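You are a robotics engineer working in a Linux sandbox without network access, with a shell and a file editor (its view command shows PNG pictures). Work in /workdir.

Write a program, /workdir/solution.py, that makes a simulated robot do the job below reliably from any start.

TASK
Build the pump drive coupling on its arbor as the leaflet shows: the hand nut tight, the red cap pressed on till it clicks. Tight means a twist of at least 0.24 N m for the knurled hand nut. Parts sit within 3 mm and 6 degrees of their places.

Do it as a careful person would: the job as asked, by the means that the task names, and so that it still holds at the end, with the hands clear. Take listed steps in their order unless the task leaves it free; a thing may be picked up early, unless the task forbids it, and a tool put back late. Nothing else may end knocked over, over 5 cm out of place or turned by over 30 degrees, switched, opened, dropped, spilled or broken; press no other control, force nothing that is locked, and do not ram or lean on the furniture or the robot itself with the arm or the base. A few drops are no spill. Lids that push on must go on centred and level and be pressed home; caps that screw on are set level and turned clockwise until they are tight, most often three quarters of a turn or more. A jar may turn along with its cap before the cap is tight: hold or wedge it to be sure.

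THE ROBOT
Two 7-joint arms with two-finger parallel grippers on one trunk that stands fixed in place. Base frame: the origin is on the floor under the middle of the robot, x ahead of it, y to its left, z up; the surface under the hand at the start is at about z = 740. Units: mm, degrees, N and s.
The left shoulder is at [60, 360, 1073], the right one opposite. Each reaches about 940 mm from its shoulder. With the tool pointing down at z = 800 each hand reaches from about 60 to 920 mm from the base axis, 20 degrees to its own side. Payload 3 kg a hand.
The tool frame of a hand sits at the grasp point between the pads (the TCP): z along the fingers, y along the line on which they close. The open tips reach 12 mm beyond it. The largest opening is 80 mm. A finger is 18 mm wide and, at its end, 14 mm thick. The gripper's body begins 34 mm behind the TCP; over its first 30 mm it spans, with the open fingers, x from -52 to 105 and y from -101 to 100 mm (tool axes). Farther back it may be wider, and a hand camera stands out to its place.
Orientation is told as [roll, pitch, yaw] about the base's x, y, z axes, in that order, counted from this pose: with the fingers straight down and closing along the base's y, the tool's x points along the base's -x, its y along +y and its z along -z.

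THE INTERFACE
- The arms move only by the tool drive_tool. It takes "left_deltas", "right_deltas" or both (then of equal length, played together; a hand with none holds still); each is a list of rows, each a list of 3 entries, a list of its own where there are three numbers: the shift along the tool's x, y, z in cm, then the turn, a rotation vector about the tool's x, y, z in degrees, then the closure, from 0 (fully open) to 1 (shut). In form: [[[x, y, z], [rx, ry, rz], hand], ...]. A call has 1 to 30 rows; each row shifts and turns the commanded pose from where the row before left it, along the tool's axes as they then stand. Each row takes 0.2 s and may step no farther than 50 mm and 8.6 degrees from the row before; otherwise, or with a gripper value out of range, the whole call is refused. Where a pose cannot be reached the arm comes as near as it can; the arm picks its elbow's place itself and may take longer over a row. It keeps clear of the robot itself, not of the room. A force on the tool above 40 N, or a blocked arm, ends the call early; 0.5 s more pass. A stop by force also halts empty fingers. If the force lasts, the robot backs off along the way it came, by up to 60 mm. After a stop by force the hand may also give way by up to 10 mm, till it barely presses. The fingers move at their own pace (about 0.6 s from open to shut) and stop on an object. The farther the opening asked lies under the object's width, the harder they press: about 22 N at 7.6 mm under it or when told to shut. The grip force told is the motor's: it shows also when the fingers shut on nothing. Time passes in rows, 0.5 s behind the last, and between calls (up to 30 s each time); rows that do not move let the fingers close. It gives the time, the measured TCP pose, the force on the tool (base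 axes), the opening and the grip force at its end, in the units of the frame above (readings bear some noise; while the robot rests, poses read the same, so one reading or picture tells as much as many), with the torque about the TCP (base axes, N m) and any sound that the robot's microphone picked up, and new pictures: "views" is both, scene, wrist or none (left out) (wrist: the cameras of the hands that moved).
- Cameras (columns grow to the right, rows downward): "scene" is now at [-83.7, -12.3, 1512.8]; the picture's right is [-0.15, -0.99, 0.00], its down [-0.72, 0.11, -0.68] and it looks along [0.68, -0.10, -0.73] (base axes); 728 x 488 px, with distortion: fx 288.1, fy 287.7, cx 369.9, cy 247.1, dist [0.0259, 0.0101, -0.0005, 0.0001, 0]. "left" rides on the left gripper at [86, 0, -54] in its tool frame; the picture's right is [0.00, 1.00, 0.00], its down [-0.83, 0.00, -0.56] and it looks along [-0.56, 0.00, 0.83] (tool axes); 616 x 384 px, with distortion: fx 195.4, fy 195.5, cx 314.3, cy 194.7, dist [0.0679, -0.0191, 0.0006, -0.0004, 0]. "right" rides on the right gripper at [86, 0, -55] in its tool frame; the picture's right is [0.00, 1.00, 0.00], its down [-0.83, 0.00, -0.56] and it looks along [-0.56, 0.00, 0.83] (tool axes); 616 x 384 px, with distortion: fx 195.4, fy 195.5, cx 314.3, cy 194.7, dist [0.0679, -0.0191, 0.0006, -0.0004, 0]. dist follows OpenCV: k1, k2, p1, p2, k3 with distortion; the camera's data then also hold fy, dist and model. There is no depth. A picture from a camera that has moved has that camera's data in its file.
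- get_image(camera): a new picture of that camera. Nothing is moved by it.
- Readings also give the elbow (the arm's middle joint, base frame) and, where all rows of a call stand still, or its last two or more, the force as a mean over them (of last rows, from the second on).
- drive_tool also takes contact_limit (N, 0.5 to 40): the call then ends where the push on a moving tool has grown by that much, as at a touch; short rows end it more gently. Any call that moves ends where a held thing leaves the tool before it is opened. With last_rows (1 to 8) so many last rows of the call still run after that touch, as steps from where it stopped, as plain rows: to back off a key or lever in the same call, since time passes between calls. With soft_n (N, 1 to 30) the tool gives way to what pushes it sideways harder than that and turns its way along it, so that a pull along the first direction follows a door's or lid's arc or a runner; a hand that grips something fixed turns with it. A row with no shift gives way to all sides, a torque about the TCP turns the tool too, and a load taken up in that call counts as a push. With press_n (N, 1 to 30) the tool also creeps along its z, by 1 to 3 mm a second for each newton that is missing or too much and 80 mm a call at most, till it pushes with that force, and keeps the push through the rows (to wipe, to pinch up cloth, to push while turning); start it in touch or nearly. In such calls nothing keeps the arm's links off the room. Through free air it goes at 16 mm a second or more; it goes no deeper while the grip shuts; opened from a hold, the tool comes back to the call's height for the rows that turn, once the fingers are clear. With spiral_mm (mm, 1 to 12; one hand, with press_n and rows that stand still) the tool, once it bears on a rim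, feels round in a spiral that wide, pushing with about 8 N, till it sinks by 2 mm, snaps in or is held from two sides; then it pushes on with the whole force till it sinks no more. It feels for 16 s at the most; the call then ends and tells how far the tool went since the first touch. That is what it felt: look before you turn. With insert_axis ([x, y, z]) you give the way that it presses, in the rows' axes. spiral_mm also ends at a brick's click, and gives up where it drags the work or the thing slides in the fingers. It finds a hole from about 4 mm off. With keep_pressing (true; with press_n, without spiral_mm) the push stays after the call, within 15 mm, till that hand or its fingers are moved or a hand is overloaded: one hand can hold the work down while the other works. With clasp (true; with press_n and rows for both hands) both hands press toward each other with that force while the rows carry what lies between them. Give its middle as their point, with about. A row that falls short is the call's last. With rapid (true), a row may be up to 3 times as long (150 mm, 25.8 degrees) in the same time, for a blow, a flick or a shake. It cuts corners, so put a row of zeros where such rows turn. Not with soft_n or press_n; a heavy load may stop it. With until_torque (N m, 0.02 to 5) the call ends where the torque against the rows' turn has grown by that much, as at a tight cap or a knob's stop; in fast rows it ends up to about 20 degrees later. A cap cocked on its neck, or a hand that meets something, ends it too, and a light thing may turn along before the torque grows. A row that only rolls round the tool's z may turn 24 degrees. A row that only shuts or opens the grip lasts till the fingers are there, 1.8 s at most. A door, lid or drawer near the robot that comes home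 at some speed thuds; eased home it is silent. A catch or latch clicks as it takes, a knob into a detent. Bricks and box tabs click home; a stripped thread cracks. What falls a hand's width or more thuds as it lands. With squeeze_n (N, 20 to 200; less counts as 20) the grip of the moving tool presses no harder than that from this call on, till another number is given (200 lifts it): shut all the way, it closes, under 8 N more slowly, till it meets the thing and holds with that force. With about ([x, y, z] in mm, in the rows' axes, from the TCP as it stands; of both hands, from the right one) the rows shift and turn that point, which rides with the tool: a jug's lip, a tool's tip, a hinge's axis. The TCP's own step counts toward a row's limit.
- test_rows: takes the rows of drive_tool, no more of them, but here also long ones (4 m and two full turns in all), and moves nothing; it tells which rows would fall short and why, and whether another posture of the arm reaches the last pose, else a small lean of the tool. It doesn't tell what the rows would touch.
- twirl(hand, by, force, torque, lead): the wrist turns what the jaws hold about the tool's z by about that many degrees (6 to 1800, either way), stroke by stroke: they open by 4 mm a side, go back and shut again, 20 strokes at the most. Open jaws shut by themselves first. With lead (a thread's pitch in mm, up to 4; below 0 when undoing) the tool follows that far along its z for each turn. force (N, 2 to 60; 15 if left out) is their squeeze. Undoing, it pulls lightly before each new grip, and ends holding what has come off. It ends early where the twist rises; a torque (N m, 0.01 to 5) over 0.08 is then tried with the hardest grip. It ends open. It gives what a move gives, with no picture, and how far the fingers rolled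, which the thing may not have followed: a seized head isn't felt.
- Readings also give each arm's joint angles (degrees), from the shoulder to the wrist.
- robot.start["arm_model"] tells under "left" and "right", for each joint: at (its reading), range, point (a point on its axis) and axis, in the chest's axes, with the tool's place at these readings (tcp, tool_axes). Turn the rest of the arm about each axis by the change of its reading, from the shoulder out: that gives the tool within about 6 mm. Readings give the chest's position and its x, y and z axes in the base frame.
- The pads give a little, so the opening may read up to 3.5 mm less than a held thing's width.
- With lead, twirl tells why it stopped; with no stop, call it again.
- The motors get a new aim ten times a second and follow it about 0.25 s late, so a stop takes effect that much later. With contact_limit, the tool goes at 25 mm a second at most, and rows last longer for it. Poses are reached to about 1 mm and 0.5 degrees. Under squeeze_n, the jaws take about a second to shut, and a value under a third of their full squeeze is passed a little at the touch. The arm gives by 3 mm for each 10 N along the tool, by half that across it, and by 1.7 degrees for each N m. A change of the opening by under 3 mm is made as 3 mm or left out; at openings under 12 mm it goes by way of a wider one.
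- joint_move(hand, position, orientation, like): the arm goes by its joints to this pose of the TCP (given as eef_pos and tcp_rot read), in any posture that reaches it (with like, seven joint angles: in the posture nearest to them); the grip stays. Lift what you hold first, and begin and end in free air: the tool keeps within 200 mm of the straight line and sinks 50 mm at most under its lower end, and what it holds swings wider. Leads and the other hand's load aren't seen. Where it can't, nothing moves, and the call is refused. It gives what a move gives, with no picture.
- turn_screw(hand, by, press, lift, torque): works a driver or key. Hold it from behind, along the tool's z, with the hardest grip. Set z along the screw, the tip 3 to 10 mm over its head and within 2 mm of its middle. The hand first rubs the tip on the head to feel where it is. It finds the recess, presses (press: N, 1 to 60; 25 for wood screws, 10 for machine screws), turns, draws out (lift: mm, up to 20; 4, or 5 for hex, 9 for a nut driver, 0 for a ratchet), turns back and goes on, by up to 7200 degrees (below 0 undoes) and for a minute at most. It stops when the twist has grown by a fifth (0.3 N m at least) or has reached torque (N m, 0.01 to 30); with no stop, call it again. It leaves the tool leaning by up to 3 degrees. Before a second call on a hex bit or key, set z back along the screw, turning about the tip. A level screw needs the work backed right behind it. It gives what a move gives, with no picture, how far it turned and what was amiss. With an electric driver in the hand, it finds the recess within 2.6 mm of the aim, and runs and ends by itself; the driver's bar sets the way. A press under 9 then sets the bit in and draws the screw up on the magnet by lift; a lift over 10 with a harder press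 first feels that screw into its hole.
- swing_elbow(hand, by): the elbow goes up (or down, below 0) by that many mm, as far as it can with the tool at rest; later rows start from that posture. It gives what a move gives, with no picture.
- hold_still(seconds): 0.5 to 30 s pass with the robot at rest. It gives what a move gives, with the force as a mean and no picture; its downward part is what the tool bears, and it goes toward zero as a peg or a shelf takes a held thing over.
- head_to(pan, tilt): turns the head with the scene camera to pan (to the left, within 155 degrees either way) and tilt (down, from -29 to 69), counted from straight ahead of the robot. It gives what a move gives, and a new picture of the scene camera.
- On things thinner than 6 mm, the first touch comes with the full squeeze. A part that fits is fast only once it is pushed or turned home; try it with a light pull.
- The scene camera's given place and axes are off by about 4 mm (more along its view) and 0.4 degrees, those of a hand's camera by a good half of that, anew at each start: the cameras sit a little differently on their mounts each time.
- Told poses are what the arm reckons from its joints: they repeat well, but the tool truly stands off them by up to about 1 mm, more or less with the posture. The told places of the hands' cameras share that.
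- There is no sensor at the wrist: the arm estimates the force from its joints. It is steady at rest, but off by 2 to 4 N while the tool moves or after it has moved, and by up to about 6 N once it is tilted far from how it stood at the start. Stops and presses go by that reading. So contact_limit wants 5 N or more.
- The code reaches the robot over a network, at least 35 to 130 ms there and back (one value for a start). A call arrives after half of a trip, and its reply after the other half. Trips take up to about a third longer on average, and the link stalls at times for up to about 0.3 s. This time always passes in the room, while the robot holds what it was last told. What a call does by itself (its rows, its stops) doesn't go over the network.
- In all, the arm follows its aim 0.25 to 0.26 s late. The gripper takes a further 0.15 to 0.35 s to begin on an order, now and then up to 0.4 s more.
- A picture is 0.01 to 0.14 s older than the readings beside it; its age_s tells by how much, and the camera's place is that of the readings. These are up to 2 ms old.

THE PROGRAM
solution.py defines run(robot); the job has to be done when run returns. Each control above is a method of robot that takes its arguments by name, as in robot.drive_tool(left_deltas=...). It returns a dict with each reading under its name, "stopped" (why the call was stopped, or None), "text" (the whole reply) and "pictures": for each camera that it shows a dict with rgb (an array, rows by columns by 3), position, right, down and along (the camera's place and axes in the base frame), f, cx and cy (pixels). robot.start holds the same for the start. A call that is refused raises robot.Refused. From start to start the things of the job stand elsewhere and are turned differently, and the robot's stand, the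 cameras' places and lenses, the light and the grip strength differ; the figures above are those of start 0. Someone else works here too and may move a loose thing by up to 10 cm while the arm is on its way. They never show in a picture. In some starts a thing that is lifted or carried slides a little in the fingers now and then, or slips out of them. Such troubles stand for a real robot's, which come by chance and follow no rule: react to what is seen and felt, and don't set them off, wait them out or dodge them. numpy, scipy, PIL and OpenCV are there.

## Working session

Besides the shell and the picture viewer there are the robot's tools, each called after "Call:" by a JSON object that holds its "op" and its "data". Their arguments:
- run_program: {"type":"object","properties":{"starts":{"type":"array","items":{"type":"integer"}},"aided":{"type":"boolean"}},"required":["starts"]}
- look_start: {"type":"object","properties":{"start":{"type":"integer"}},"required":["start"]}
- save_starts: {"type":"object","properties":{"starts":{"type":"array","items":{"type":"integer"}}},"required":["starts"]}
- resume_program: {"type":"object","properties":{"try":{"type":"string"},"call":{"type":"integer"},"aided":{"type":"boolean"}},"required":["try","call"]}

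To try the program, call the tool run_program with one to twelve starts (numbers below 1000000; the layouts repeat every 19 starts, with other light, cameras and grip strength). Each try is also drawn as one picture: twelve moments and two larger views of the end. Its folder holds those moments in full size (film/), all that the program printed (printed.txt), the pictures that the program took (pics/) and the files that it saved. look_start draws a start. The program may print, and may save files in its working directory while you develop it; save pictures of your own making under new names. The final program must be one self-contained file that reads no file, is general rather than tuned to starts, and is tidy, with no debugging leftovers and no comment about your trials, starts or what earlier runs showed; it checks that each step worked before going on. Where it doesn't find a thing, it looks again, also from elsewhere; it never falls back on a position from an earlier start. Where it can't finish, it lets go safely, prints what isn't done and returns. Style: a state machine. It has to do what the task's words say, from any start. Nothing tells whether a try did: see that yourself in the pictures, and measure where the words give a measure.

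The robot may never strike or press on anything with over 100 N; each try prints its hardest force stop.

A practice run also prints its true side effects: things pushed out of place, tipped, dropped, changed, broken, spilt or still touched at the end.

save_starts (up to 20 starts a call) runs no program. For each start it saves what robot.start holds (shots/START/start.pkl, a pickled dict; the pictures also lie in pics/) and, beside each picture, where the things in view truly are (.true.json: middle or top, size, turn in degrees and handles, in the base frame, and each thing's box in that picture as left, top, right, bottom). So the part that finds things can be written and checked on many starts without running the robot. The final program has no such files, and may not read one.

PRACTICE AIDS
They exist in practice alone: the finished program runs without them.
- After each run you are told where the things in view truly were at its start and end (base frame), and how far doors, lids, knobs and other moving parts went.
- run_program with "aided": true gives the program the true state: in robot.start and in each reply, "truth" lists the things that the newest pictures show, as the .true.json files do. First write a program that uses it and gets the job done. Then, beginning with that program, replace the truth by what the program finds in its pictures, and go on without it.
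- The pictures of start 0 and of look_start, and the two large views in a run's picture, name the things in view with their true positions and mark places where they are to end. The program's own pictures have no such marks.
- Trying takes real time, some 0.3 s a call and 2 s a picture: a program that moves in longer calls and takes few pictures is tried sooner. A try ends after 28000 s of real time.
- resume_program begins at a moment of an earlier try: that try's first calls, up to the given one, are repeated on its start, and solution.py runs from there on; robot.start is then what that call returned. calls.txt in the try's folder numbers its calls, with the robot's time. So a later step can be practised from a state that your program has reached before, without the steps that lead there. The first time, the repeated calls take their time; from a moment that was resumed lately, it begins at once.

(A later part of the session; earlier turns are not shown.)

View /workdir/pics/m.png

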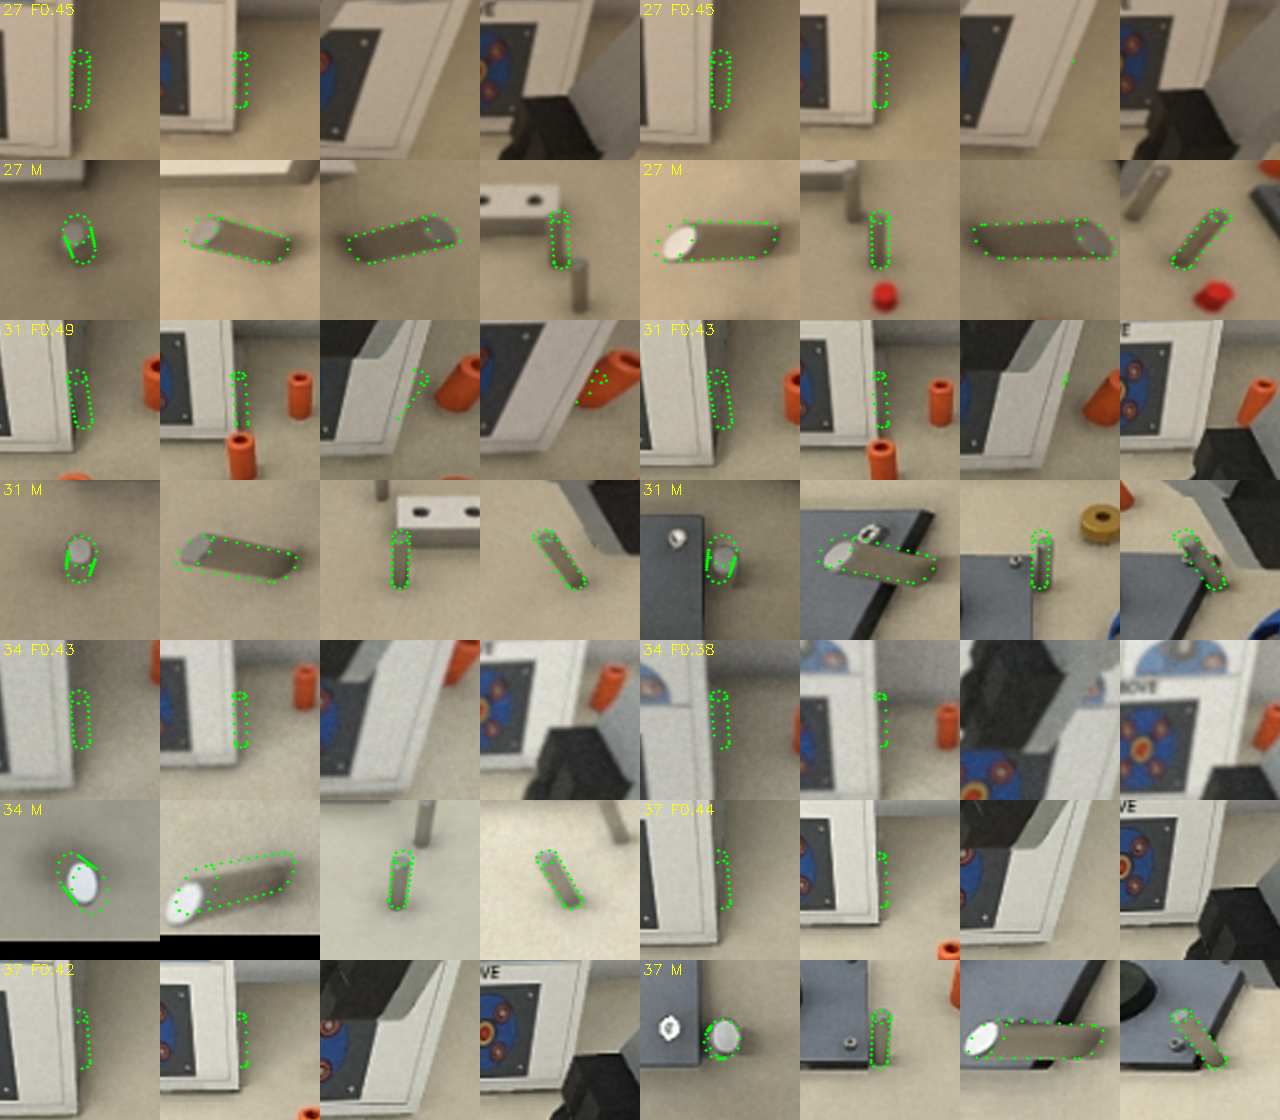

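```bash
cd /workdir && ls dev && cat mk.sh && cat dev/p00_head.py dev/p10_geom.py dev/p20_models.py
```

```text
cs.py
dbg.py
dims.py
dv.py
e1.py
e2.py
e3.py
e4.py
geo.py
lib0.py
meas0.py
mont.py
mounts.pkl
mounts2.pkl
p00_head.py
p10_geom.py
p20_models.py
p30_view.py
p40_find.py
p50_arm.py
sv.py
t1.py
t2.py
t3.py
t5.py
t6.py
t7.py
truth.py
x1.py
x2.py
x3.py
x3b.py
x4.py
xlib.py
#!/bin/sh
cat dev/p[0-9][0-9]_*.py dev/dbg.py dev/$1.py > solution.py
"""Builds the pump drive coupling on its arbor."""

import itertools

import cv2
import numpy as np
from scipy import ndimage
from scipy.spatial.transform import Rotation


# ---------------------------------------------------------------- geometry

UP = np.array([0.0, 0.0, 1.0])
FINGERS_DOWN = np.diag([-1.0, 1.0, -1.0])


def turn(vector):
    """Rotation matrix of a rotation vector in degrees."""
    return Rotation.from_rotvec(np.asarray(vector, float), degrees=True).as_matrix()


def rotvec(matrix):
    return Rotation.from_matrix(matrix).as_rotvec(degrees=True)


def wrap(angle, period=360.0):
    return (angle + period / 2) % period - period / 2


def heading(vector):
    return float(np.degrees(np.arctan2(vector[1], vector[0])))


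def flat(angle):
    """Level unit vector with this heading."""
    return np.array([np.cos(np.radians(angle)), np.sin(np.radians(angle)), 0.0])


def norm(vector):
    return float(np.linalg.norm(vector))


def attitude(yaw, tilt=0.0):
    """Tool axes for a yaw and a tilt about the closing line; a tilt above 0 raises the camera."""
    return turn([0, 0, yaw]) @ turn([0, tilt, 0]) @ FINGERS_DOWN


class Pose:
    """A frame: its origin p and its axes R."""

    def __init__(self, p, R=None):
        self.p = np.array(p, float)
        self.R = np.eye(3) if R is None else np.array(R, float)

    def __mul__(self, other):
        return Pose(self.out(other.p), self.R @ other.R)

    def inverse(self):
        return Pose(-self.R.T @ self.p, self.R.T)

    def out(self, points):
        return np.asarray(points, float) @ self.R.T + self.p

    def into(self, points):
        return (np.asarray(points, float) - self.p) @ self.R

    def shifted(self, shift):
        return Pose(self.p + shift, self.R)

    def raised(self, height):
        return self.shifted(height * UP)

    def nudged(self, six):
        """Shifted and turned along its own axes."""
        return self * Pose(six[:3], turn(six[3:]))

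    @property
    def yaw(self):
        return heading(self.R[:, 0])


def upright(x, y, z, yaw=0.0):
    return Pose([x, y, z], turn([0, 0, yaw]))


class Solid:
    """A cylinder (one size: its radius) or a box (two half sizes) that stands along z.

    A hole only adds its rim to what is seen. lean shears the solid along x as it rises.
    """

    def __init__(self, size, z0, z1, at=(0.0, 0.0), hole=False, foot=True, lean=0.0):
        self.round = np.isscalar(size)
        self.half = np.array([size, size] if self.round else size, float)
        self.z0, self.z1, self.at = z0, z1, np.array(at, float)
        self.hole, self.foot, self.lean = hole, foot, np.array([lean, 0.0])

    def across(self, points):
        return points[..., :2] - self.at - self.lean * points[..., 2:]

    def spot(self, xy, z):
        return np.c_[xy + self.at + self.lean * z, np.full(len(xy), z)]

    def distance(self, points):
        """Distance of points from the solid, below 0 inside it."""
        xy = self.across(points)
        if self.round:
            side = np.hypot(xy[..., 0], xy[..., 1]) - self.half[0]
        else:
            x, y = (np.abs(xy[..., 0]) - self.half[0]) / np.hypot(1, self.lean[0]), np.abs(xy[..., 1]) - self.half[1]
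            side = np.hypot(np.maximum(x, 0), np.maximum(y, 0)) + np.minimum(np.maximum(x, y), 0)
        end = np.maximum(self.z0 - points[..., 2], points[..., 2] - self.z1)
        return np.hypot(np.maximum(side, 0), np.maximum(end, 0)) + np.minimum(np.maximum(side, end), 0)

    def hides(self, points, eye, grow):
        """Which points have the solid, grown by so much, between them and the eye."""
        xy, half = self.across(points), self.half + grow
        ray = np.c_[self.across(eye) - xy, eye[2] - points[:, 2]]
        ray = np.where(np.abs(ray) < 1e-9, 1e-9, ray)
        a, b = (self.z0 - grow - points[:, 2]) / ray[:, 2], (self.z1 + grow - points[:, 2]) / ray[:, 2]
        enter, leave = np.maximum(np.minimum(a, b), 0), np.minimum(np.maximum(a, b), 1)
        if self.round:
            square = (ray[:, :2] ** 2).sum(1)
            middle = -(xy * ray[:, :2]).sum(1) / square
            reach = middle ** 2 - ((xy ** 2).sum(1) - half[0] ** 2) / square
            root = np.sqrt(np.maximum(reach, 0))
            return np.maximum(enter, middle - root) < np.minimum(leave, middle + root)
        a, b = (-half - xy) / ray[:, :2], (half - xy) / ray[:, :2]
        return np.maximum(enter, np.minimum(a, b).max(1)) < np.minimum(leave, np.maximum(a, b).min(1))

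    def rim(self, step, grow=0.0):
        """Points round the solid's section, grown by so much, and the normals there."""
        half = np.maximum(self.half + grow, 0.01)
        if self.round:
            angle = np.linspace(0, 2 * np.pi, 4 * max(2, int(np.ceil(1.6 * half[0] / step))), endpoint=False)
            normal = np.c_[np.cos(angle), np.sin(angle)]
            return half[0] * normal, normal
        rim, normal = [], []
        for face in np.array([[1, 0], [0, 1], [-1, 0], [0, -1]]):
            along = np.abs(face[::-1])
            shares = np.linspace(-1, 1, 1 + int(np.ceil(2 * (along @ half) / step)))
            rim.append(face * half + shares[:, None] * along * half)
            normal.append(np.tile(face, (len(shares), 1)))
        return np.vstack(rim), np.vstack(normal).astype(float)

    def skin(self, step, grow=0.0):
        """Points all over the surface of the solid, grown by so much."""
        low, high = self.z0 - grow, max(self.z1 + grow, self.z0 - grow)
        points = [self.spot(self.rim(step, grow)[0], z)
                  for z in np.linspace(low, high, 1 + int(np.ceil((high - low) / step)))]
        for inset in np.arange(step, self.half.min() + grow + step / 2, step):
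            points += [self.spot(self.rim(step, grow - inset)[0], z) for z in (low, high)]
        return np.vstack(points)

    def outline(self, eye, step):
        """Points on the edges as seen from the eye, and the edges' directions there."""
        rim, normal = self.rim(step)
        away = self.across(eye)
        if not self.round:
            corners = np.array([[1, 1], [1, -1], [-1, 1], [-1, -1]]) * self.half
            clear = (np.abs(rim) < self.half - 1).any(1)
            rim, normal = rim[clear], normal[clear]
        elif norm(away) > 1.3 * self.half[0]:
            side = np.arctan2(away[1], away[0]) + np.array([-1, 1]) * np.arccos(self.half[0] / norm(away))
            corners = self.half[0] * np.c_[np.cos(side), np.sin(side)]
        else:
            corners = np.zeros((0, 2))
        along = np.c_[-normal[:, 1], normal[:, 0], np.zeros(len(rim))]
        points, ways = [self.spot(rim, self.z1)], [along]
        if not self.hole:
            if self.foot:
                points.append(self.spot(rim, self.z0))
                ways.append(along)
            for z in np.arange(self.z0 + 2, self.z1 - 1.9, step):
                points.append(self.spot(corners, z))
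                ways.append(np.tile(np.r_[self.lean, 1], (len(corners), 1)))
        return np.vstack(points), np.vstack(ways)


class Body:
    """Solids at a pose, and the room that a hand has to leave round them."""

    def __init__(self, solids, pose, margin=0.0):
        self.solids, self.pose, self.margin = [solid for solid in solids if not solid.hole], pose, margin

    def distance(self, points):
        local = self.pose.into(points)
        return np.min([solid.distance(local) for solid in self.solids], axis=0)


def hidden(points, eye, bodies, grow):
    """Which points are hidden from the eye by the bodies."""
    mask = np.zeros(len(points), bool)
    for body in bodies:
        local, local_eye = body.pose.into(points), body.pose.into(eye)
        for solid in body.solids:
            mask |= solid.hides(local, local_eye, grow)
    return mask


def grid(xs, ys, z):
    return np.stack(np.meshgrid(xs, ys, [z], indexing="ij"), -1).reshape(-1, 3).astype(float)


# ---------------------------------------------------------------- the kit and the hand (mm)

BENCH = 740.0
PIN_CIRCLE = 37.0
HOLE_ANGLES = (45, 135, 225, 315)
HOLES = [PIN_CIRCLE * flat(angle)[:2] for angle in HOLE_ANGLES]
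ARBOR_TIP = 127.0


class Kind:
    """What a thing looks like and, for a part, how it is handled.

    period: the turn after which it looks the same (0: round).
    grip: the width that the jaws meet; tip: how high above its foot the fingers end.
    seat: the height of its foot when it is home; entry: that at which its close fit begins.
    fall: how far it may slide down by itself after the jaws let go.
    """

    def __init__(self, name, paint, solids, period=0, grip=0.0, tip=0.0, seat=0.0, entry=0.0, fall=0.0):
        self.name, self.paint, self.solids, self.period = name, paint, solids, period
        self.grip, self.tip, self.seat, self.entry, self.fall = grip, tip, seat, entry, fall
        base = solids[0]
        self.radius = norm(base.half) if not base.round else base.half[0]
        self.height = max(solid.z1 for solid in solids)
        inner = base.skin(min(self.radius / 3, 30), -min(2.0, (base.z1 - base.z0) / 2))
        inner = inner[inner[:, 2] < 45]
        for solid in solids[1:]:
            if solid.hole or solid.z0 >= base.z1:
                inner = inner[solid.distance(inner * [1, 1, 0] + solid.z1 * UP) > 1]
        self.inner = inner[np.random.default_rng(0).permutation(len(inner))[:32]]
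        self.outer = base.spot(base.rim(self.radius / 2, 8)[0], 0.0)


ARBOR = Kind("arbor", "slate", [Solid((61.9, 79.9), 0, 9.6), Solid(29.8, 9.6, 23.2), Solid((10, 10), 23.2, 46.5),
                                Solid(7.75, 46.5, 88.2), Solid(5.8, 88.2, 126.2)], period=180)
RACK = Kind("pin rack", "grey", [Solid((20, 82), 0, 20)], period=180)
STAND = Kind("washer stand", "grey", [Solid((20, 24), 0, 3), Solid((20, 8), 3, 12)], period=180)
LEAFLET = Kind("leaflet", "grey", [Solid((2, 210), 0, 263, (2, 0), lean=0.53), Solid((95, 210), 0, 3, (98, 0)),
                                   Solid((2, 210), 0, 263, (191, 0), lean=-0.18)], period=360)

DRIVE_HUB = Kind("drive hub", "grey", [Solid(51.85, 0, 11.6), Solid(19.8, 11.6, 25.6, foot=False),
                                       Solid((10.6, 10.6), 0, 25.6, hole=True)]
                 + [Solid(6.5, 0, 11.6, at, hole=True) for at in HOLES],
                 period=90, grip=40, tip=14, seat=24, entry=47, fall=2)
COLLAR = Kind("collar", "brass", [Solid(17.5, 0, 9.8), Solid(8.9, 0, 9.8, hole=True)],
              grip=35, tip=2, seat=50, entry=88, fall=34)
PIN = Kind("pin", "steel", [Solid(5.9, 0, 43)], grip=12, tip=26, seat=26, entry=36, fall=2)
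BUSH = Kind("bush", "orange", [Solid(11.7, 0, 33), Solid(6.4, 0, 33, hole=True)],
            grip=23, tip=17, seat=36, entry=70, fall=8)
PUMP_HUB = Kind("pump hub", "blue", [Solid(51.8, 0, 11.6), Solid(19.9, 11.6, 31.4, foot=False),
                                     Solid(8.4, 0, 31.4, hole=True)]
                + [Solid(13.5, 0, 11.6, at, hole=True) for at in HOLES],
                period=90, grip=40, tip=23, seat=60, entry=88, fall=4)
WASHER = Kind("washer", "black", [Solid(15.8, 0, 3.6), Solid(6.4, 0, 3.6, hole=True)],
              grip=31, tip=-2, seat=92, entry=ARBOR_TIP, fall=8)
NUT = Kind("nut", "brass", [Solid(16.9, 4, 15.8), Solid(5.95, 0, 15.8, hole=True)],
           grip=35, tip=4, seat=106.5, entry=ARBOR_TIP, fall=2)
CAP = Kind("cap", "red", [Solid(8.2, 0, 13.3)], grip=16, tip=3, seat=116, entry=ARBOR_TIP)

ORDER = [DRIVE_HUB, COLLAR] + 4 * [PIN] + 4 * [BUSH] + [PUMP_HUB, WASHER, NUT, CAP]


def fingers(width):
    """The two fingers at this opening, in the tool's frame."""
    solids = []
    for side in (-1, 1):
        solids.append(Solid((9, 7), -10, 12, (0, side * (width / 2 + 7))))
        solids.append(Solid((11, 12), -40, -10, (0, side * (width / 2 + 15))))
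    return solids


PALM = [Solid((23, 102), -126, -34)]
```

```bash
cd /workdir && cat dev/p30_view.py dev/p40_find.py
```

```text
# ---------------------------------------------------------------- pictures and edge fitting

def ramp(values, zero, one):
    return np.clip((values - zero) / (one - zero), 0, 1)


class View:
    """A hand camera's picture. mount holds the camera's corrections, white the bench's colour in it."""

    def __init__(self, picture, hand, width, mount=np.zeros(6), white=None):
        self.rgb = picture["rgb"].astype(np.float32)
        self.smooth = cv2.GaussianBlur(self.rgb, (0, 0), 0.6)
        axes = np.array([picture["right"], picture["down"], picture["along"]], float).T
        self.told = Pose(picture["position"], Rotation.from_matrix(axes).as_matrix())
        self.focal = np.array([picture["f"], picture.get("fy", picture["f"])])
        self.centre = np.array([picture["cx"], picture["cy"]])
        self.dist = np.array(picture.get("dist", np.zeros(5)), float)
        self.size = np.array(self.rgb.shape[1::-1])
        self.hand = hand
        self.blockers = [Body(fingers(width + 1) + PALM, hand)]
        self.correct(mount)
        self.white = self.bench_colour() if white is None else white
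        self.paints = {}

    def correct(self, mount):
        self.camera = self.told.nudged(mount)
        self.eye = self.camera.p

    def project(self, points, camera=None):
        local = (camera or self.camera).into(points)
        xy = np.clip(local[..., :2] / np.maximum(local[..., 2:], 1.0), -1.75, 1.75)
        x, y = xy[..., 0], xy[..., 1]
        k1, k2, p1, p2, k3 = self.dist
        r2 = x * x + y * y
        gain = 1 + r2 * (k1 + r2 * (k2 + r2 * k3))
        bent = np.stack([x * gain + 2 * p1 * x * y + p2 * (r2 + 2 * x * x),
                         y * gain + p1 * (r2 + 2 * y * y) + 2 * p2 * x * y], -1)
        return np.where(r2[..., None] < 3.0, bent * self.focal + self.centre, -50.0)

    def inside(self, pixels, border=6):
        return ((pixels >= border) & (pixels < self.size - 1 - border)).all(-1)

    def sees(self, points, bodies=()):
        return self.inside(self.project(points)) & ~hidden(points, self.eye, self.blockers + list(bodies), 1.5)

    def sample(self, image, pixels):
        shape = pixels.shape[:-1]
        flat_pixels = pixels.reshape(-1, 2).astype(np.float32)
        pad = -len(flat_pixels) % 1024
        grid = np.vstack([flat_pixels, np.zeros((pad, 2), np.float32)]).reshape(-1, 1024, 2)
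        values = cv2.remap(image, grid, None, cv2.INTER_LINEAR, borderMode=cv2.BORDER_REPLICATE)
        return values.reshape(-1, *image.shape[2:])[:len(flat_pixels)].reshape(*shape, *image.shape[2:])

    def bench_colour(self):
        spots = grid(np.arange(380, 800, 15), np.arange(-480, 480, 15), BENCH)
        return np.median(self.sample(self.smooth, self.project(spots[self.sees(spots)])), axis=0)

    def paint(self, name):
        """How well each pixel, taken against the bench's colour, passes for this paint."""
        if name not in self.paints:
            red, green, blue = cv2.split(np.log((self.smooth + 4) / (self.white + 4)).astype(np.float32))
            warm, cool = red - green, blue - green
            tint = cv2.GaussianBlur(cool - warm, (0, 0), 1.0)
            dent = cv2.morphologyEx(green, cv2.MORPH_BLACKHAT, np.ones((27, 27), np.uint8))
            neutral = ramp(np.maximum(np.abs(warm), np.abs(cool)), 0.3, 0.2)
            self.paints = {
                "orange": ramp(warm, 0.3, 0.55) * ramp(cool, -0.15, -0.35),
                "red": ramp(warm, 0.4, 0.7) * ramp(cool, -0.35, -0.2),
                "brass": ramp(cool, -0.12, -0.3) * ramp(warm, 0.5, 0.3),
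                "blue": ramp(tint, 0.45, 0.8),
                "grey": ramp(tint, 0.05, 0.12) * ramp(tint, 0.45, 0.35),
                "slate": ramp(tint, 0.12, 0.22) * ramp(tint, 0.55, 0.4) * ramp(green, 0.1, -0.1),
                "black": neutral * np.maximum(ramp(green, -0.5, -0.9), ramp(dent, 0.25, 0.6)),
                "steel": neutral * ramp(dent, 0.08, 0.25)}
        return self.paints[name]

    def open_pixels(self, bodies):
        """1 for the pixels whose sight reaches down to the loose parts past the hand and the bodies."""
        coarse = self.size // 4
        pixels = grid(4 * np.arange(coarse[0]) + 1.5, 4 * np.arange(coarse[1]) + 1.5, 0)[:, None, :2].copy()
        lens = np.array([[self.focal[0], 0, self.centre[0]], [0, self.focal[1], self.centre[1]], [0, 0, 1]])
        rays = np.c_[cv2.undistortPoints(pixels, lens, self.dist)[:, 0], np.ones(len(pixels))] @ self.camera.R.T
        depth = np.clip((self.eye[2] - BENCH - 30) / np.maximum(-rays[:, 2], 1e-3), 130, 1000)
        shut = hidden(self.eye + depth[:, None] * rays, self.eye, self.blockers + list(bodies), 1.5)
        mask = cv2.resize((~shut).reshape(coarse).T.astype(np.float32), tuple(self.size))
        mask[[0, -1]], mask[:, [0, -1]] = 0, 0
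        return mask

    def edge_points(self, solids, pose, bodies=(), spacing=3.0):
        """The model's edge points that are in view (model frame), their pixels and their normals."""
        eye = pose.into(self.eye)
        step = max(1.2, spacing * norm(eye) / self.focal[0])
        points, ways = map(np.vstack, zip(*[solid.outline(eye, step) for solid in solids]))
        keep = ~hidden(points, eye, [Body(solids, Pose(np.zeros(3)))], -0.15) & self.sees(pose.out(points), bodies)
        points, ways = points[keep], ways[keep]
        pixels = self.project(pose.out(points))
        along = self.project(pose.out(points + 0.5 * ways)) - pixels
        along /= np.linalg.norm(along, axis=1, keepdims=True) + 1e-9
        return points, pixels, np.c_[-along[:, 1], along[:, 0]]

    def find_edges(self, pixels, normals, reach):
        """Offset along each normal to the likeliest edge within reach, and that edge's contrast."""
        offsets = np.arange(-np.ceil(reach) - 1, np.ceil(reach) + 1.1, 0.5)
        tangents = np.c_[normals[:, 1], -normals[:, 0]]
        spots = (pixels[:, None, None] + offsets[None, :, None, None] * normals[:, None, None]
                 + np.array([-1.0, 0.0, 1.0])[None, None, :, None] * tangents[:, None, None])
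        profile = self.sample(self.smooth, spots).mean(2)
        slope = np.linalg.norm(profile[:, 2:] - profile[:, :-2], axis=-1)
        slope /= 20 + profile.mean((1, 2))[:, None]
        peak = (slope[:, 1:-1] >= slope[:, 2:]) & (slope[:, 1:-1] > slope[:, :-2])
        rank = peak * np.sqrt(slope[:, 1:-1]) * np.exp(-0.7 * (offsets[2:-2] / reach) ** 2)
        best, rows = rank.argmax(1), np.arange(len(pixels))
        before, at, after = slope[rows, best], slope[rows, best + 1], slope[rows, best + 2]
        fraction = np.clip(0.5 * (after - before) / np.maximum(2 * at - before - after, 1e-6), -0.5, 0.5)
        return offsets[2:-2][best] + 0.5 * fraction, at * peak[rows, best]


class Fit:
    """A fitted pose, the share of the model's edges that the pictures bear out, and their number."""

    def __init__(self, pose, support=0.0, count=0, mount=None):
        self.pose, self.support, self.count, self.mount = pose, support, count, mount


def fit_model(views, solids, pose, slack, bodies=(), reaches=(5, 3, 2, 1.5, 1.5), mount_slack=None):
    """Moves a model till its edges lie on those of the views.

    slack tells how far the pose may be off along and about its own axes (0: not at all).
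    With mount_slack, the corrections of the views' camera are fitted as well.
    """
    slack = np.r_[slack, np.zeros(6) if mount_slack is None else mount_slack].astype(float)
    free = np.flatnonzero(slack)
    values = np.zeros(12)
    support, count = 0.0, 0

    def pixels_at(view, points, trial):
        camera = None if mount_slack is None else view.told.nudged(trial[6:])
        return view.project(pose.nudged(trial[:6]).out(points), camera)

    for reach in reaches:
        slopes, gaps, contrasts = [], [], []
        for view in views:
            if mount_slack is not None:
                view.correct(values[6:])
            points, pixels, normals = view.edge_points(solids, pose.nudged(values[:6]), bodies)
            if len(points):
                gap, contrast = view.find_edges(pixels, normals, reach)
                slopes.append(np.stack([((pixels_at(view, points, values + 0.05 * np.eye(12)[k]) - pixels)
                                         * normals).sum(1) / 0.05 for k in free], 1))
                gaps.append(gap)
                contrasts.append(contrast)
        if sum(map(len, gaps)) < 8:
            return Fit(pose)
        slope, gap, contrast = np.vstack(slopes), np.concatenate(gaps), np.concatenate(contrasts)
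        trust = np.clip((contrast - 0.02) / 0.10, 0, 1)
        change = np.zeros(len(free))
        for width in (reach, 0.6 * reach, 0.4 * reach, 0.3 * reach):
            weight = trust / (1 + ((gap - slope @ change) / width) ** 2) ** 2
            change = np.linalg.solve((slope.T * weight) @ slope + np.diag(slack[free] ** -2),
                                     (slope.T * weight) @ gap - values[free] / slack[free] ** 2)
        values[free] += change
        support = float(np.mean(trust * (np.abs(gap - slope @ change) < 0.9)))
        count = len(gap)
    if mount_slack is not None:
        for view in views:
            view.correct(values[6:])
    return Fit(pose.nudged(values[:6]), support, count, values[6:])


# ---------------------------------------------------------------- finding things

class PaintMap:
    """Tells for points in space how much of a paint the views show there."""

    def __init__(self, views, paint, bodies=()):
        self.views = views
        self.layers = []
        for view in views:
            mask = view.open_pixels(bodies)
            self.layers.append(np.dstack([view.paint(paint) * mask, mask]))

    def share(self, points):
        total = np.zeros((len(points), 2))
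        for view, layer in zip(self.views, self.layers):
            nearness = (300 / np.maximum(np.linalg.norm(points - view.eye, axis=1), 200)) ** 2
            total += nearness[:, None] * view.sample(layer, view.project(points))
        return total[:, 0] / (total[:, 1] + 0.02)


def likely_places(paint_map, kind, spots, rests, count):
    """The poses, out of all rests at all spots, at which the kind's shape best covers its paint."""
    found = []
    for rest in rests:
        places, total = spots + rest.p, np.zeros(len(spots))
        for done, point in enumerate(kind.inner @ rest.R.T, 1):
            total += paint_map.share(places + point)
            keep = total > 0.3 * done - 0.6 * (done > 2) - 0.2 * (kind.period > 0)
            places, total = places[keep], total[keep]
            if not len(places):
                break
        else:
            spill = np.mean([paint_map.share(places + point) for point in kind.outer @ rest.R.T], axis=0)
            scores = total / len(kind.inner) - 0.7 * spill
            found += [(scores[k], Pose(places[k], rest.R)) for k in np.argsort(-scores)[:3000] if scores[k] > 0.15]
    found.sort(key=lambda item: -item[0])
    best = []
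    for score, pose in found:
        if all(norm(pose.p - other.p) > max(10, 0.6 * kind.radius) for _, other in best):
            best.append((score, pose))
            if len(best) == count:
                break
    return best


def bench_slack(kind, shift=5.0):
    """How far a thing at rest on the bench may be off along and about its own axes."""
    return [shift, shift, 0.3, 0, 0, 6.0 * (kind.period > 0)]


def examine(views, kind, pose, bodies=()):
    """Fits a thing near this pose in the three views that show it best, each by itself."""
    counts = [len(view.edge_points(kind.solids, pose, bodies)[0]) for view in views]
    chosen = [views[k] for k in np.argsort(counts)[::-1][:3] if counts[k] >= max(10, 0.5 * max(counts))]
    if not chosen:
        return Fit(pose)
    if kind.period == 90:
        trials = [fit_model(chosen[:1], kind.solids, pose.nudged([0, 0, 0, 0, 0, yaw]), bench_slack(kind), bodies)
                  for yaw in range(0, 90, 10)]
        pose = max(trials, key=lambda fit: fit.support).pose
    fits = [fit_model([view], kind.solids, pose, bench_slack(kind), bodies) for view in chosen]
    weights = np.array([fit.support ** 2 * fit.count + 1e-6 for fit in fits])
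    changes = [np.r_[pose.into(fit.pose.p), rotvec(pose.R.T @ fit.pose.R)] for fit in fits]
    return Fit(pose.nudged(np.average(changes, axis=0, weights=weights)),
               np.average([fit.support for fit in fits], weights=[fit.count + 1 for fit in fits]), max(counts))


def find(views, kind, area, rests, bodies=(), tries=3):
    """Fits of this kind in an area (x0, x1, y0, y1) of the bench that the bodies leave free, the best first."""
    step = 3 if kind.radius < 40 else 6
    spots = grid(np.arange(area[0], area[1], step), np.arange(area[2], area[3], step), BENCH)
    for body in bodies:
        spots = spots[body.distance(spots + (rests[0].p[2] + 2) * UP) > 3]
    paint_map = PaintMap(views, kind.paint, bodies)
    fits = []
    for cover, pose in likely_places(paint_map, kind, spots, rests, tries):
        fit = examine(views, kind, pose, bodies)
        fit.support *= np.sqrt(paint_map.share(fit.pose.out(kind.inner)).mean())
        fits.append(fit)
    fits.sort(key=lambda fit: -fit.support)
    return [fit for k, fit in enumerate(fits)
            if all(norm(fit.pose.p - better.pose.p) > 1.6 * kind.radius for better in fits[:k])]


def turned(start, stop, step, height=0.0):
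    return [upright(0, 0, height, yaw) for yaw in range(start, stop, step)]


def find_walls(views, middle, bodies):
    """The walls behind and beside the bench: where its colour ends, going out from the middle."""
    paint_map = PaintMap(views, "grey", bodies)
    walls = []
    for bearing, width in ((0, 550), (90, 220), (-90, 220)):
        frame = upright(*middle[:2], BENCH, bearing)
        ranges = np.arange(250, 900, 5)
        grey = np.array([np.percentile(paint_map.share(frame.out(grid([far], np.arange(-width, width, 10), 0))), 65)
                         for far in ranges])
        rise = [grey[k:k + 10].mean() - grey[k - 10:k].mean() for k in range(10, len(ranges) - 10)]
        if max(rise) > 0.3:
            walls.append(Body([Solid((500, 2000), -100, 1500, (500 + ranges[10 + np.argmax(rise)], 0))], frame, 12))
    return walls
```

```bash
cd /workdir && cat dev/p50_arm.py dev/dbg.py dev/x4.py dev/sv.py dev/dv.py dev/t6.py
```

```text
# ---------------------------------------------------------------- the arms

class Aim:
    """A tool pose as place, yaw and tilt. The yaw counts whole turns, so it tells the wrist's way."""

    def __init__(self, p, yaw, tilt=0.0):
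        self.p, self.yaw, self.tilt = np.array(p, float), float(yaw), float(tilt)

    @property
    def pose(self):
        return Pose(self.p, attitude(self.yaw, self.tilt))

    def shifted(self, shift):
        return Aim(self.p + shift, self.yaw, self.tilt)

    def raised(self, height):
        return self.shifted(height * UP)

    def at_height(self, z):
        return self.raised(z - self.p[2])

    def toward(self, other, share):
        return Aim(self.p + share * (other.p - self.p), self.yaw + share * (other.yaw - self.yaw),
                   self.tilt + share * (other.tilt - self.tilt))


class Arm:
    """One arm: keeps track of its commanded pose and turns aims into rows."""

    def __init__(self, robot, name):
        self.robot, self.name = robot, name
        self.side = 1 if name == "left" else -1
        self.shoulder = np.array([60.0, 360.0 * self.side, 1073.0])
        self.mount = np.zeros(6)
        self.closure = 0.0
        self.aim = Aim(np.zeros(3), 0.0)
        self.read(robot.start)
        self.adopt(self.pose)

    def read(self, reply):
        self.reply = reply
        self.pose = Pose(reply[self.name + "_eef_pos"],
                         Rotation.from_euler("xyz", reply[self.name + "_tcp_rot"], degrees=True).as_matrix()
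                         @ FINGERS_DOWN)
        self.force = np.array(reply[self.name + "_ft_force"], float)
        self.torque = np.array(reply[self.name + "_ft_torque"], float)
        self.width = float(reply[self.name + "_width"])
        return reply

    def adopt(self, pose):
        """Takes this as the commanded pose."""
        self.command = pose
        yaw = self.aim.yaw + wrap(heading(pose.R[:, 1]) - 90 - self.aim.yaw)
        tilt = np.degrees(np.arctan2(-pose.R[:, 2] @ flat(yaw), -pose.R[2, 2]))
        self.aim = Aim(pose.p, yaw, tilt)
        self.doubt = 1.0

    def plan_rows(self, aims, step):
        poses, start = [], self.aim
        for aim in aims:
            swing = np.hypot(aim.yaw - start.yaw, aim.tilt - start.tilt)
            count = int(np.ceil(max(norm(aim.p - start.p) / step, swing / 7.5, 1e-6)))
            shares = np.arange(1, count + 1) / count
            if step > 20 and norm(aim.p - start.p) > 20:
                shares = np.r_[0.4 / count, shares[:-1], 1 - 0.3 / count, 1]
            poses += [start.toward(aim, share) for share in shares]
            start = aim
        return poses

    def row(self, start, end):
        return [(start.into(end.p) / 10).tolist(), rotvec(start.R.T @ end.R).tolist(), float(self.closure)]

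    def drive(self, rows, **options):
        return self.read(self.robot.drive_tool(**{self.name + "_deltas": rows}, **options))

    def still(self, count):
        return [self.row(self.command, self.command)] * count

    def move(self, *aims, step=44.0, rest=0, free=True, **options):
        """Goes through the aims; gives the reason of a stop, or None. free: nothing pushes the hand."""
        waypoints = self.plan_rows(aims, step) + [aims[-1]] * rest
        for first in range(0, len(waypoints), 30):
            batch = waypoints[first:first + 30]
            poses = [self.command] + [aim.pose for aim in batch]
            stopped = self.drive([self.row(a, b) for a, b in zip(poses, poses[1:])], **options)["stopped"]
            if stopped:
                self.aim = min(batch, key=lambda aim: norm(aim.p - self.pose.p) + norm(rotvec(aim.pose.R.T @ self.pose.R)))
                self.adopt(Pose(self.pose.p, self.aim.pose.R) if "row's line" in stopped else self.pose)
                return stopped
            self.doubt += 0.01 + (0.0006 * norm(poses[-1].p - poses[0].p)) ** 2
            self.aim, self.command = batch[-1], poses[-1]
        if free:
            gain = self.doubt / (self.doubt + 0.12)
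            self.doubt *= 1 - gain
            self.command = Pose(self.command.p + gain * (self.pose.p - self.command.p),
                                turn(0.6 * gain * rotvec(self.pose.R @ self.command.R.T)) @ self.command.R)
        return None

    def open_to(self, width, rest=0, **options):
        self.closure = float(np.clip(1 - width / 80.0, 0, 1))
        return self.drive(self.still(1 + rest), **options)

    def look(self):
        reply = self.robot.get_image(camera=self.name)
        return View(reply["pictures"][self.name], self.mount, self.pose, self.width)


import pickle
np.set_printoptions(precision=2,suppress=True,linewidth=200)
NM={'square-bore drive hub':'drive hub','spacer collar':'collar','drive pin':'pin','coupling bush':'bush','pump-side hub':'pump hub','thrust washer':'washer','knurled hand nut':'nut','thread guard cap':'cap'}
class Spy:
    def __init__(s,r): s._r=r; s.n=0; s.start=r.start; s.Refused=r.Refused; s.last=r.start; s.tag=''; s.note={}
    def __getattr__(s,k):
        f=getattr(s._r,k)
        def g(**a):
            r=f(**a); s.n+=1
            if k=='get_image':
                pickle.dump(dict(pic=r['pictures'][a['camera']],last={x:y for x,y in s.last.items() if x!='pictures'},truth=r.get('truth'),h=a['camera'],**s.note),open(f"v{s.n:03d}_{a['camera'][0]}_{s.tag}.pkl",'wb'))
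                s.truth=r.get('truth')
            elif k!='test_rows':
                s.last=r
                extra=[l for l in r['text'].split('\n') if not l.startswith(('left','right','chest','head','time_s','truth','stops so far'))]
                if extra: print(f'   [{s.n}]',' | '.join(extra)[:330].replace('the force on the tool','F').replace("the commanded pose now lies on the row's line, as far along as the tool got",'..'))
            return r
        return g
def show(a,tag=''):
    print(f'[{a.robot.n}]',tag,a.pose.p,'rot',rotvec(a.pose.R@a.aim.pose.R.T),'F',a.force,'T',a.torque,'w',a.width,a.reply[a.name+'_finger_force'])
def run(robot):
    robot=Spy(robot); arms=[Arm(robot,'left'),Arm(robot,'right')]
    for a in arms: a.move(Aim([400,330*a.side,1000],0))
    for a in arms:
        robot.tag='sv'
        for x,y in [(470,330),(710,330),(710,90),(470,90)]:
            a.move(Aim([x,y*a.side,950],0),rest=2); a.look()
        a.move(Aim([400,330*a.side,1000],0))
from dv import *
NM={'square-bore drive hub':'drive hub','spacer collar':'collar','drive pin':'pin','coupling bush':'bush','pump-side hub':'pump hub','thrust washer':'washer','knurled hand nut':'nut','thread guard cap':'cap','pin rack':'rack','washer stand':'stand','coupling leaflet':'leaflet'}
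def survey(d):
    vs=[];T={}
    for f in sorted(glob.glob(d+'/v*_sv.pkl')):
        p=pickle.load(open(f,'rb')); vs.append(LV(f,p['h']))
        for t in p['truth'] or []: T[(t['name'],tuple(t['centre']))]=t
    return vs,list(T.values())
import glob,pickle,sys,os,json
sys.path.insert(0,'/workdir/dev')
from mont import mont
for f in sorted(glob.glob('/workdir/dev/p[0-4][0-9]_*.py')): exec(compile(open(f).read(),f,'exec'))
def rd(L,h): return Pose(L[h+'_eef_pos'],Rotation.from_euler('xyz',L[h+'_tcp_rot'],degrees=True).as_matrix()@FINGERS_DOWN)
def LV(f,h,mount=None):
    d=pickle.load(open(f,'rb')); L=d['last']
    return View(d['pic'],rd(L,h),L[h+'_width'],np.zeros(6) if mount is None else mount)
def over(v,items,size=400,centre=None,half=None,bodies=()):
    px=[v.edge_points(s,p,bodies)[1] for s,p in items]; px=np.vstack(px) if px else np.zeros((0,2))
    if centre is None: 
        centre=(px.max(0)+px.min(0))/2 if len(px) else v.size/2
    if half is None: half=np.ptp(px,axis=0).max()/2+10 if len(px) else 190
    k=size/2/half; M=np.array([[-k,0,size/2+k*centre[0]],[0,-k,size/2+k*centre[1]]])
    im=cv2.warpAffine(v.rgb.astype(np.uint8),M,(size,size),flags=cv2.INTER_CUBIC)
    for q in px@M[:,:2].T+M[:,2]: cv2.circle(im,(int(q[0]*8),int(q[1]*8)),8,(0,255,0),-1,cv2.LINE_AA,3)
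    return im
np.set_printoptions(precision=2,suppress=True,linewidth=200)
from sv import *
import time
dirs=sorted(glob.glob('../runs/01[23]_start*'),key=lambda d:int(d.split('start')[1]))
for d in dirs[int(sys.argv[1]):int(sys.argv[2])]:
    vs,T=survey(d); t0=time.time()
    tr=lambda n:[t for t in T if NM.get(t['name'])==n]
    A=np.array(tr('rack')[0]['centre'])-[90,255,10]
    r=find(vs,ARBOR,(400,900,-400,400),turned(-90,90,15)); a=r[0].pose
    out=['arbor '+' '.join(f'{f.support:.2f}' for f in r)+f' {(a.p-A)[:2].round()}']
    bodies=[Body(ARBOR.solids,a)]; x,y=a.p[:2]
    L=tr('leaflet')[0]; LP=upright(*L['centre'][:2],BENCH,L['yaw']+90)*Pose([-96.5,0,0])
    r=find(vs,LEAFLET,(x+90,x+300,y-250,y+250),turned(-9,10,3),bodies)
    out.append('leaf '+' '.join(f'{f.support:.2f}' for f in r)+f' {(r[0].pose.p-LP.p)[:2].round()} {r[0].pose.yaw-LP.yaw:.1f}')
    bodies.append(Body(LEAFLET.solids,r[0].pose))
    out.append('walls '+str([(round(w.pose.yaw),int(w.solids[0].at[0]-500)) for w in find_walls(vs,a.p,bodies)]))
    area=(300,1000,y-520,y+520)
    for n,k,num in [('rack',RACK,1),('drive hub',DRIVE_HUB,1),('pump hub',PUMP_HUB,1),('bush',BUSH,4),('cap',CAP,1),('nut',NUT,1),('collar',COLLAR,1),('washer',WASHER,1),('stand',STAND,1),('pin',PIN,4)]:
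        P=np.array([t['centre'][:2] for t in tr(n)])
        ar=area if n!='stand' else (w[0]-6,w[0]+7,w[1]-6,w[1]+7)
        r=find(vs,k,ar,turned(0,180,15) if k.period==180 else turned(0,1,1,12*(n=='washer')),bodies if n!='stand' else [],num+2+4*(n=='pin'))
        ex=''
        if k.period: ex=f" y{wrap(r[0].pose.yaw-tr(n)[0]['yaw']-90,k.period):.0f}"
        out.append(n+' '+' '.join(f"{f.support:.2f}{'+%d'%e if e<12 else '-'}" for f in r for e in [np.linalg.norm(P-f.pose.p[:2],axis=1).min()])+ex)
        if n=='washer': w=r[0].pose.p
        if n!='nut': bodies+=[Body(k.solids,f.pose) for f in r[:num]]
        else: nb=Body(k.solids,r[0].pose)
        if n=='collar': bodies.append(nb)
    print(d[-2:],' | '.join(out),round(time.time()-t0,1),flush=True)
```

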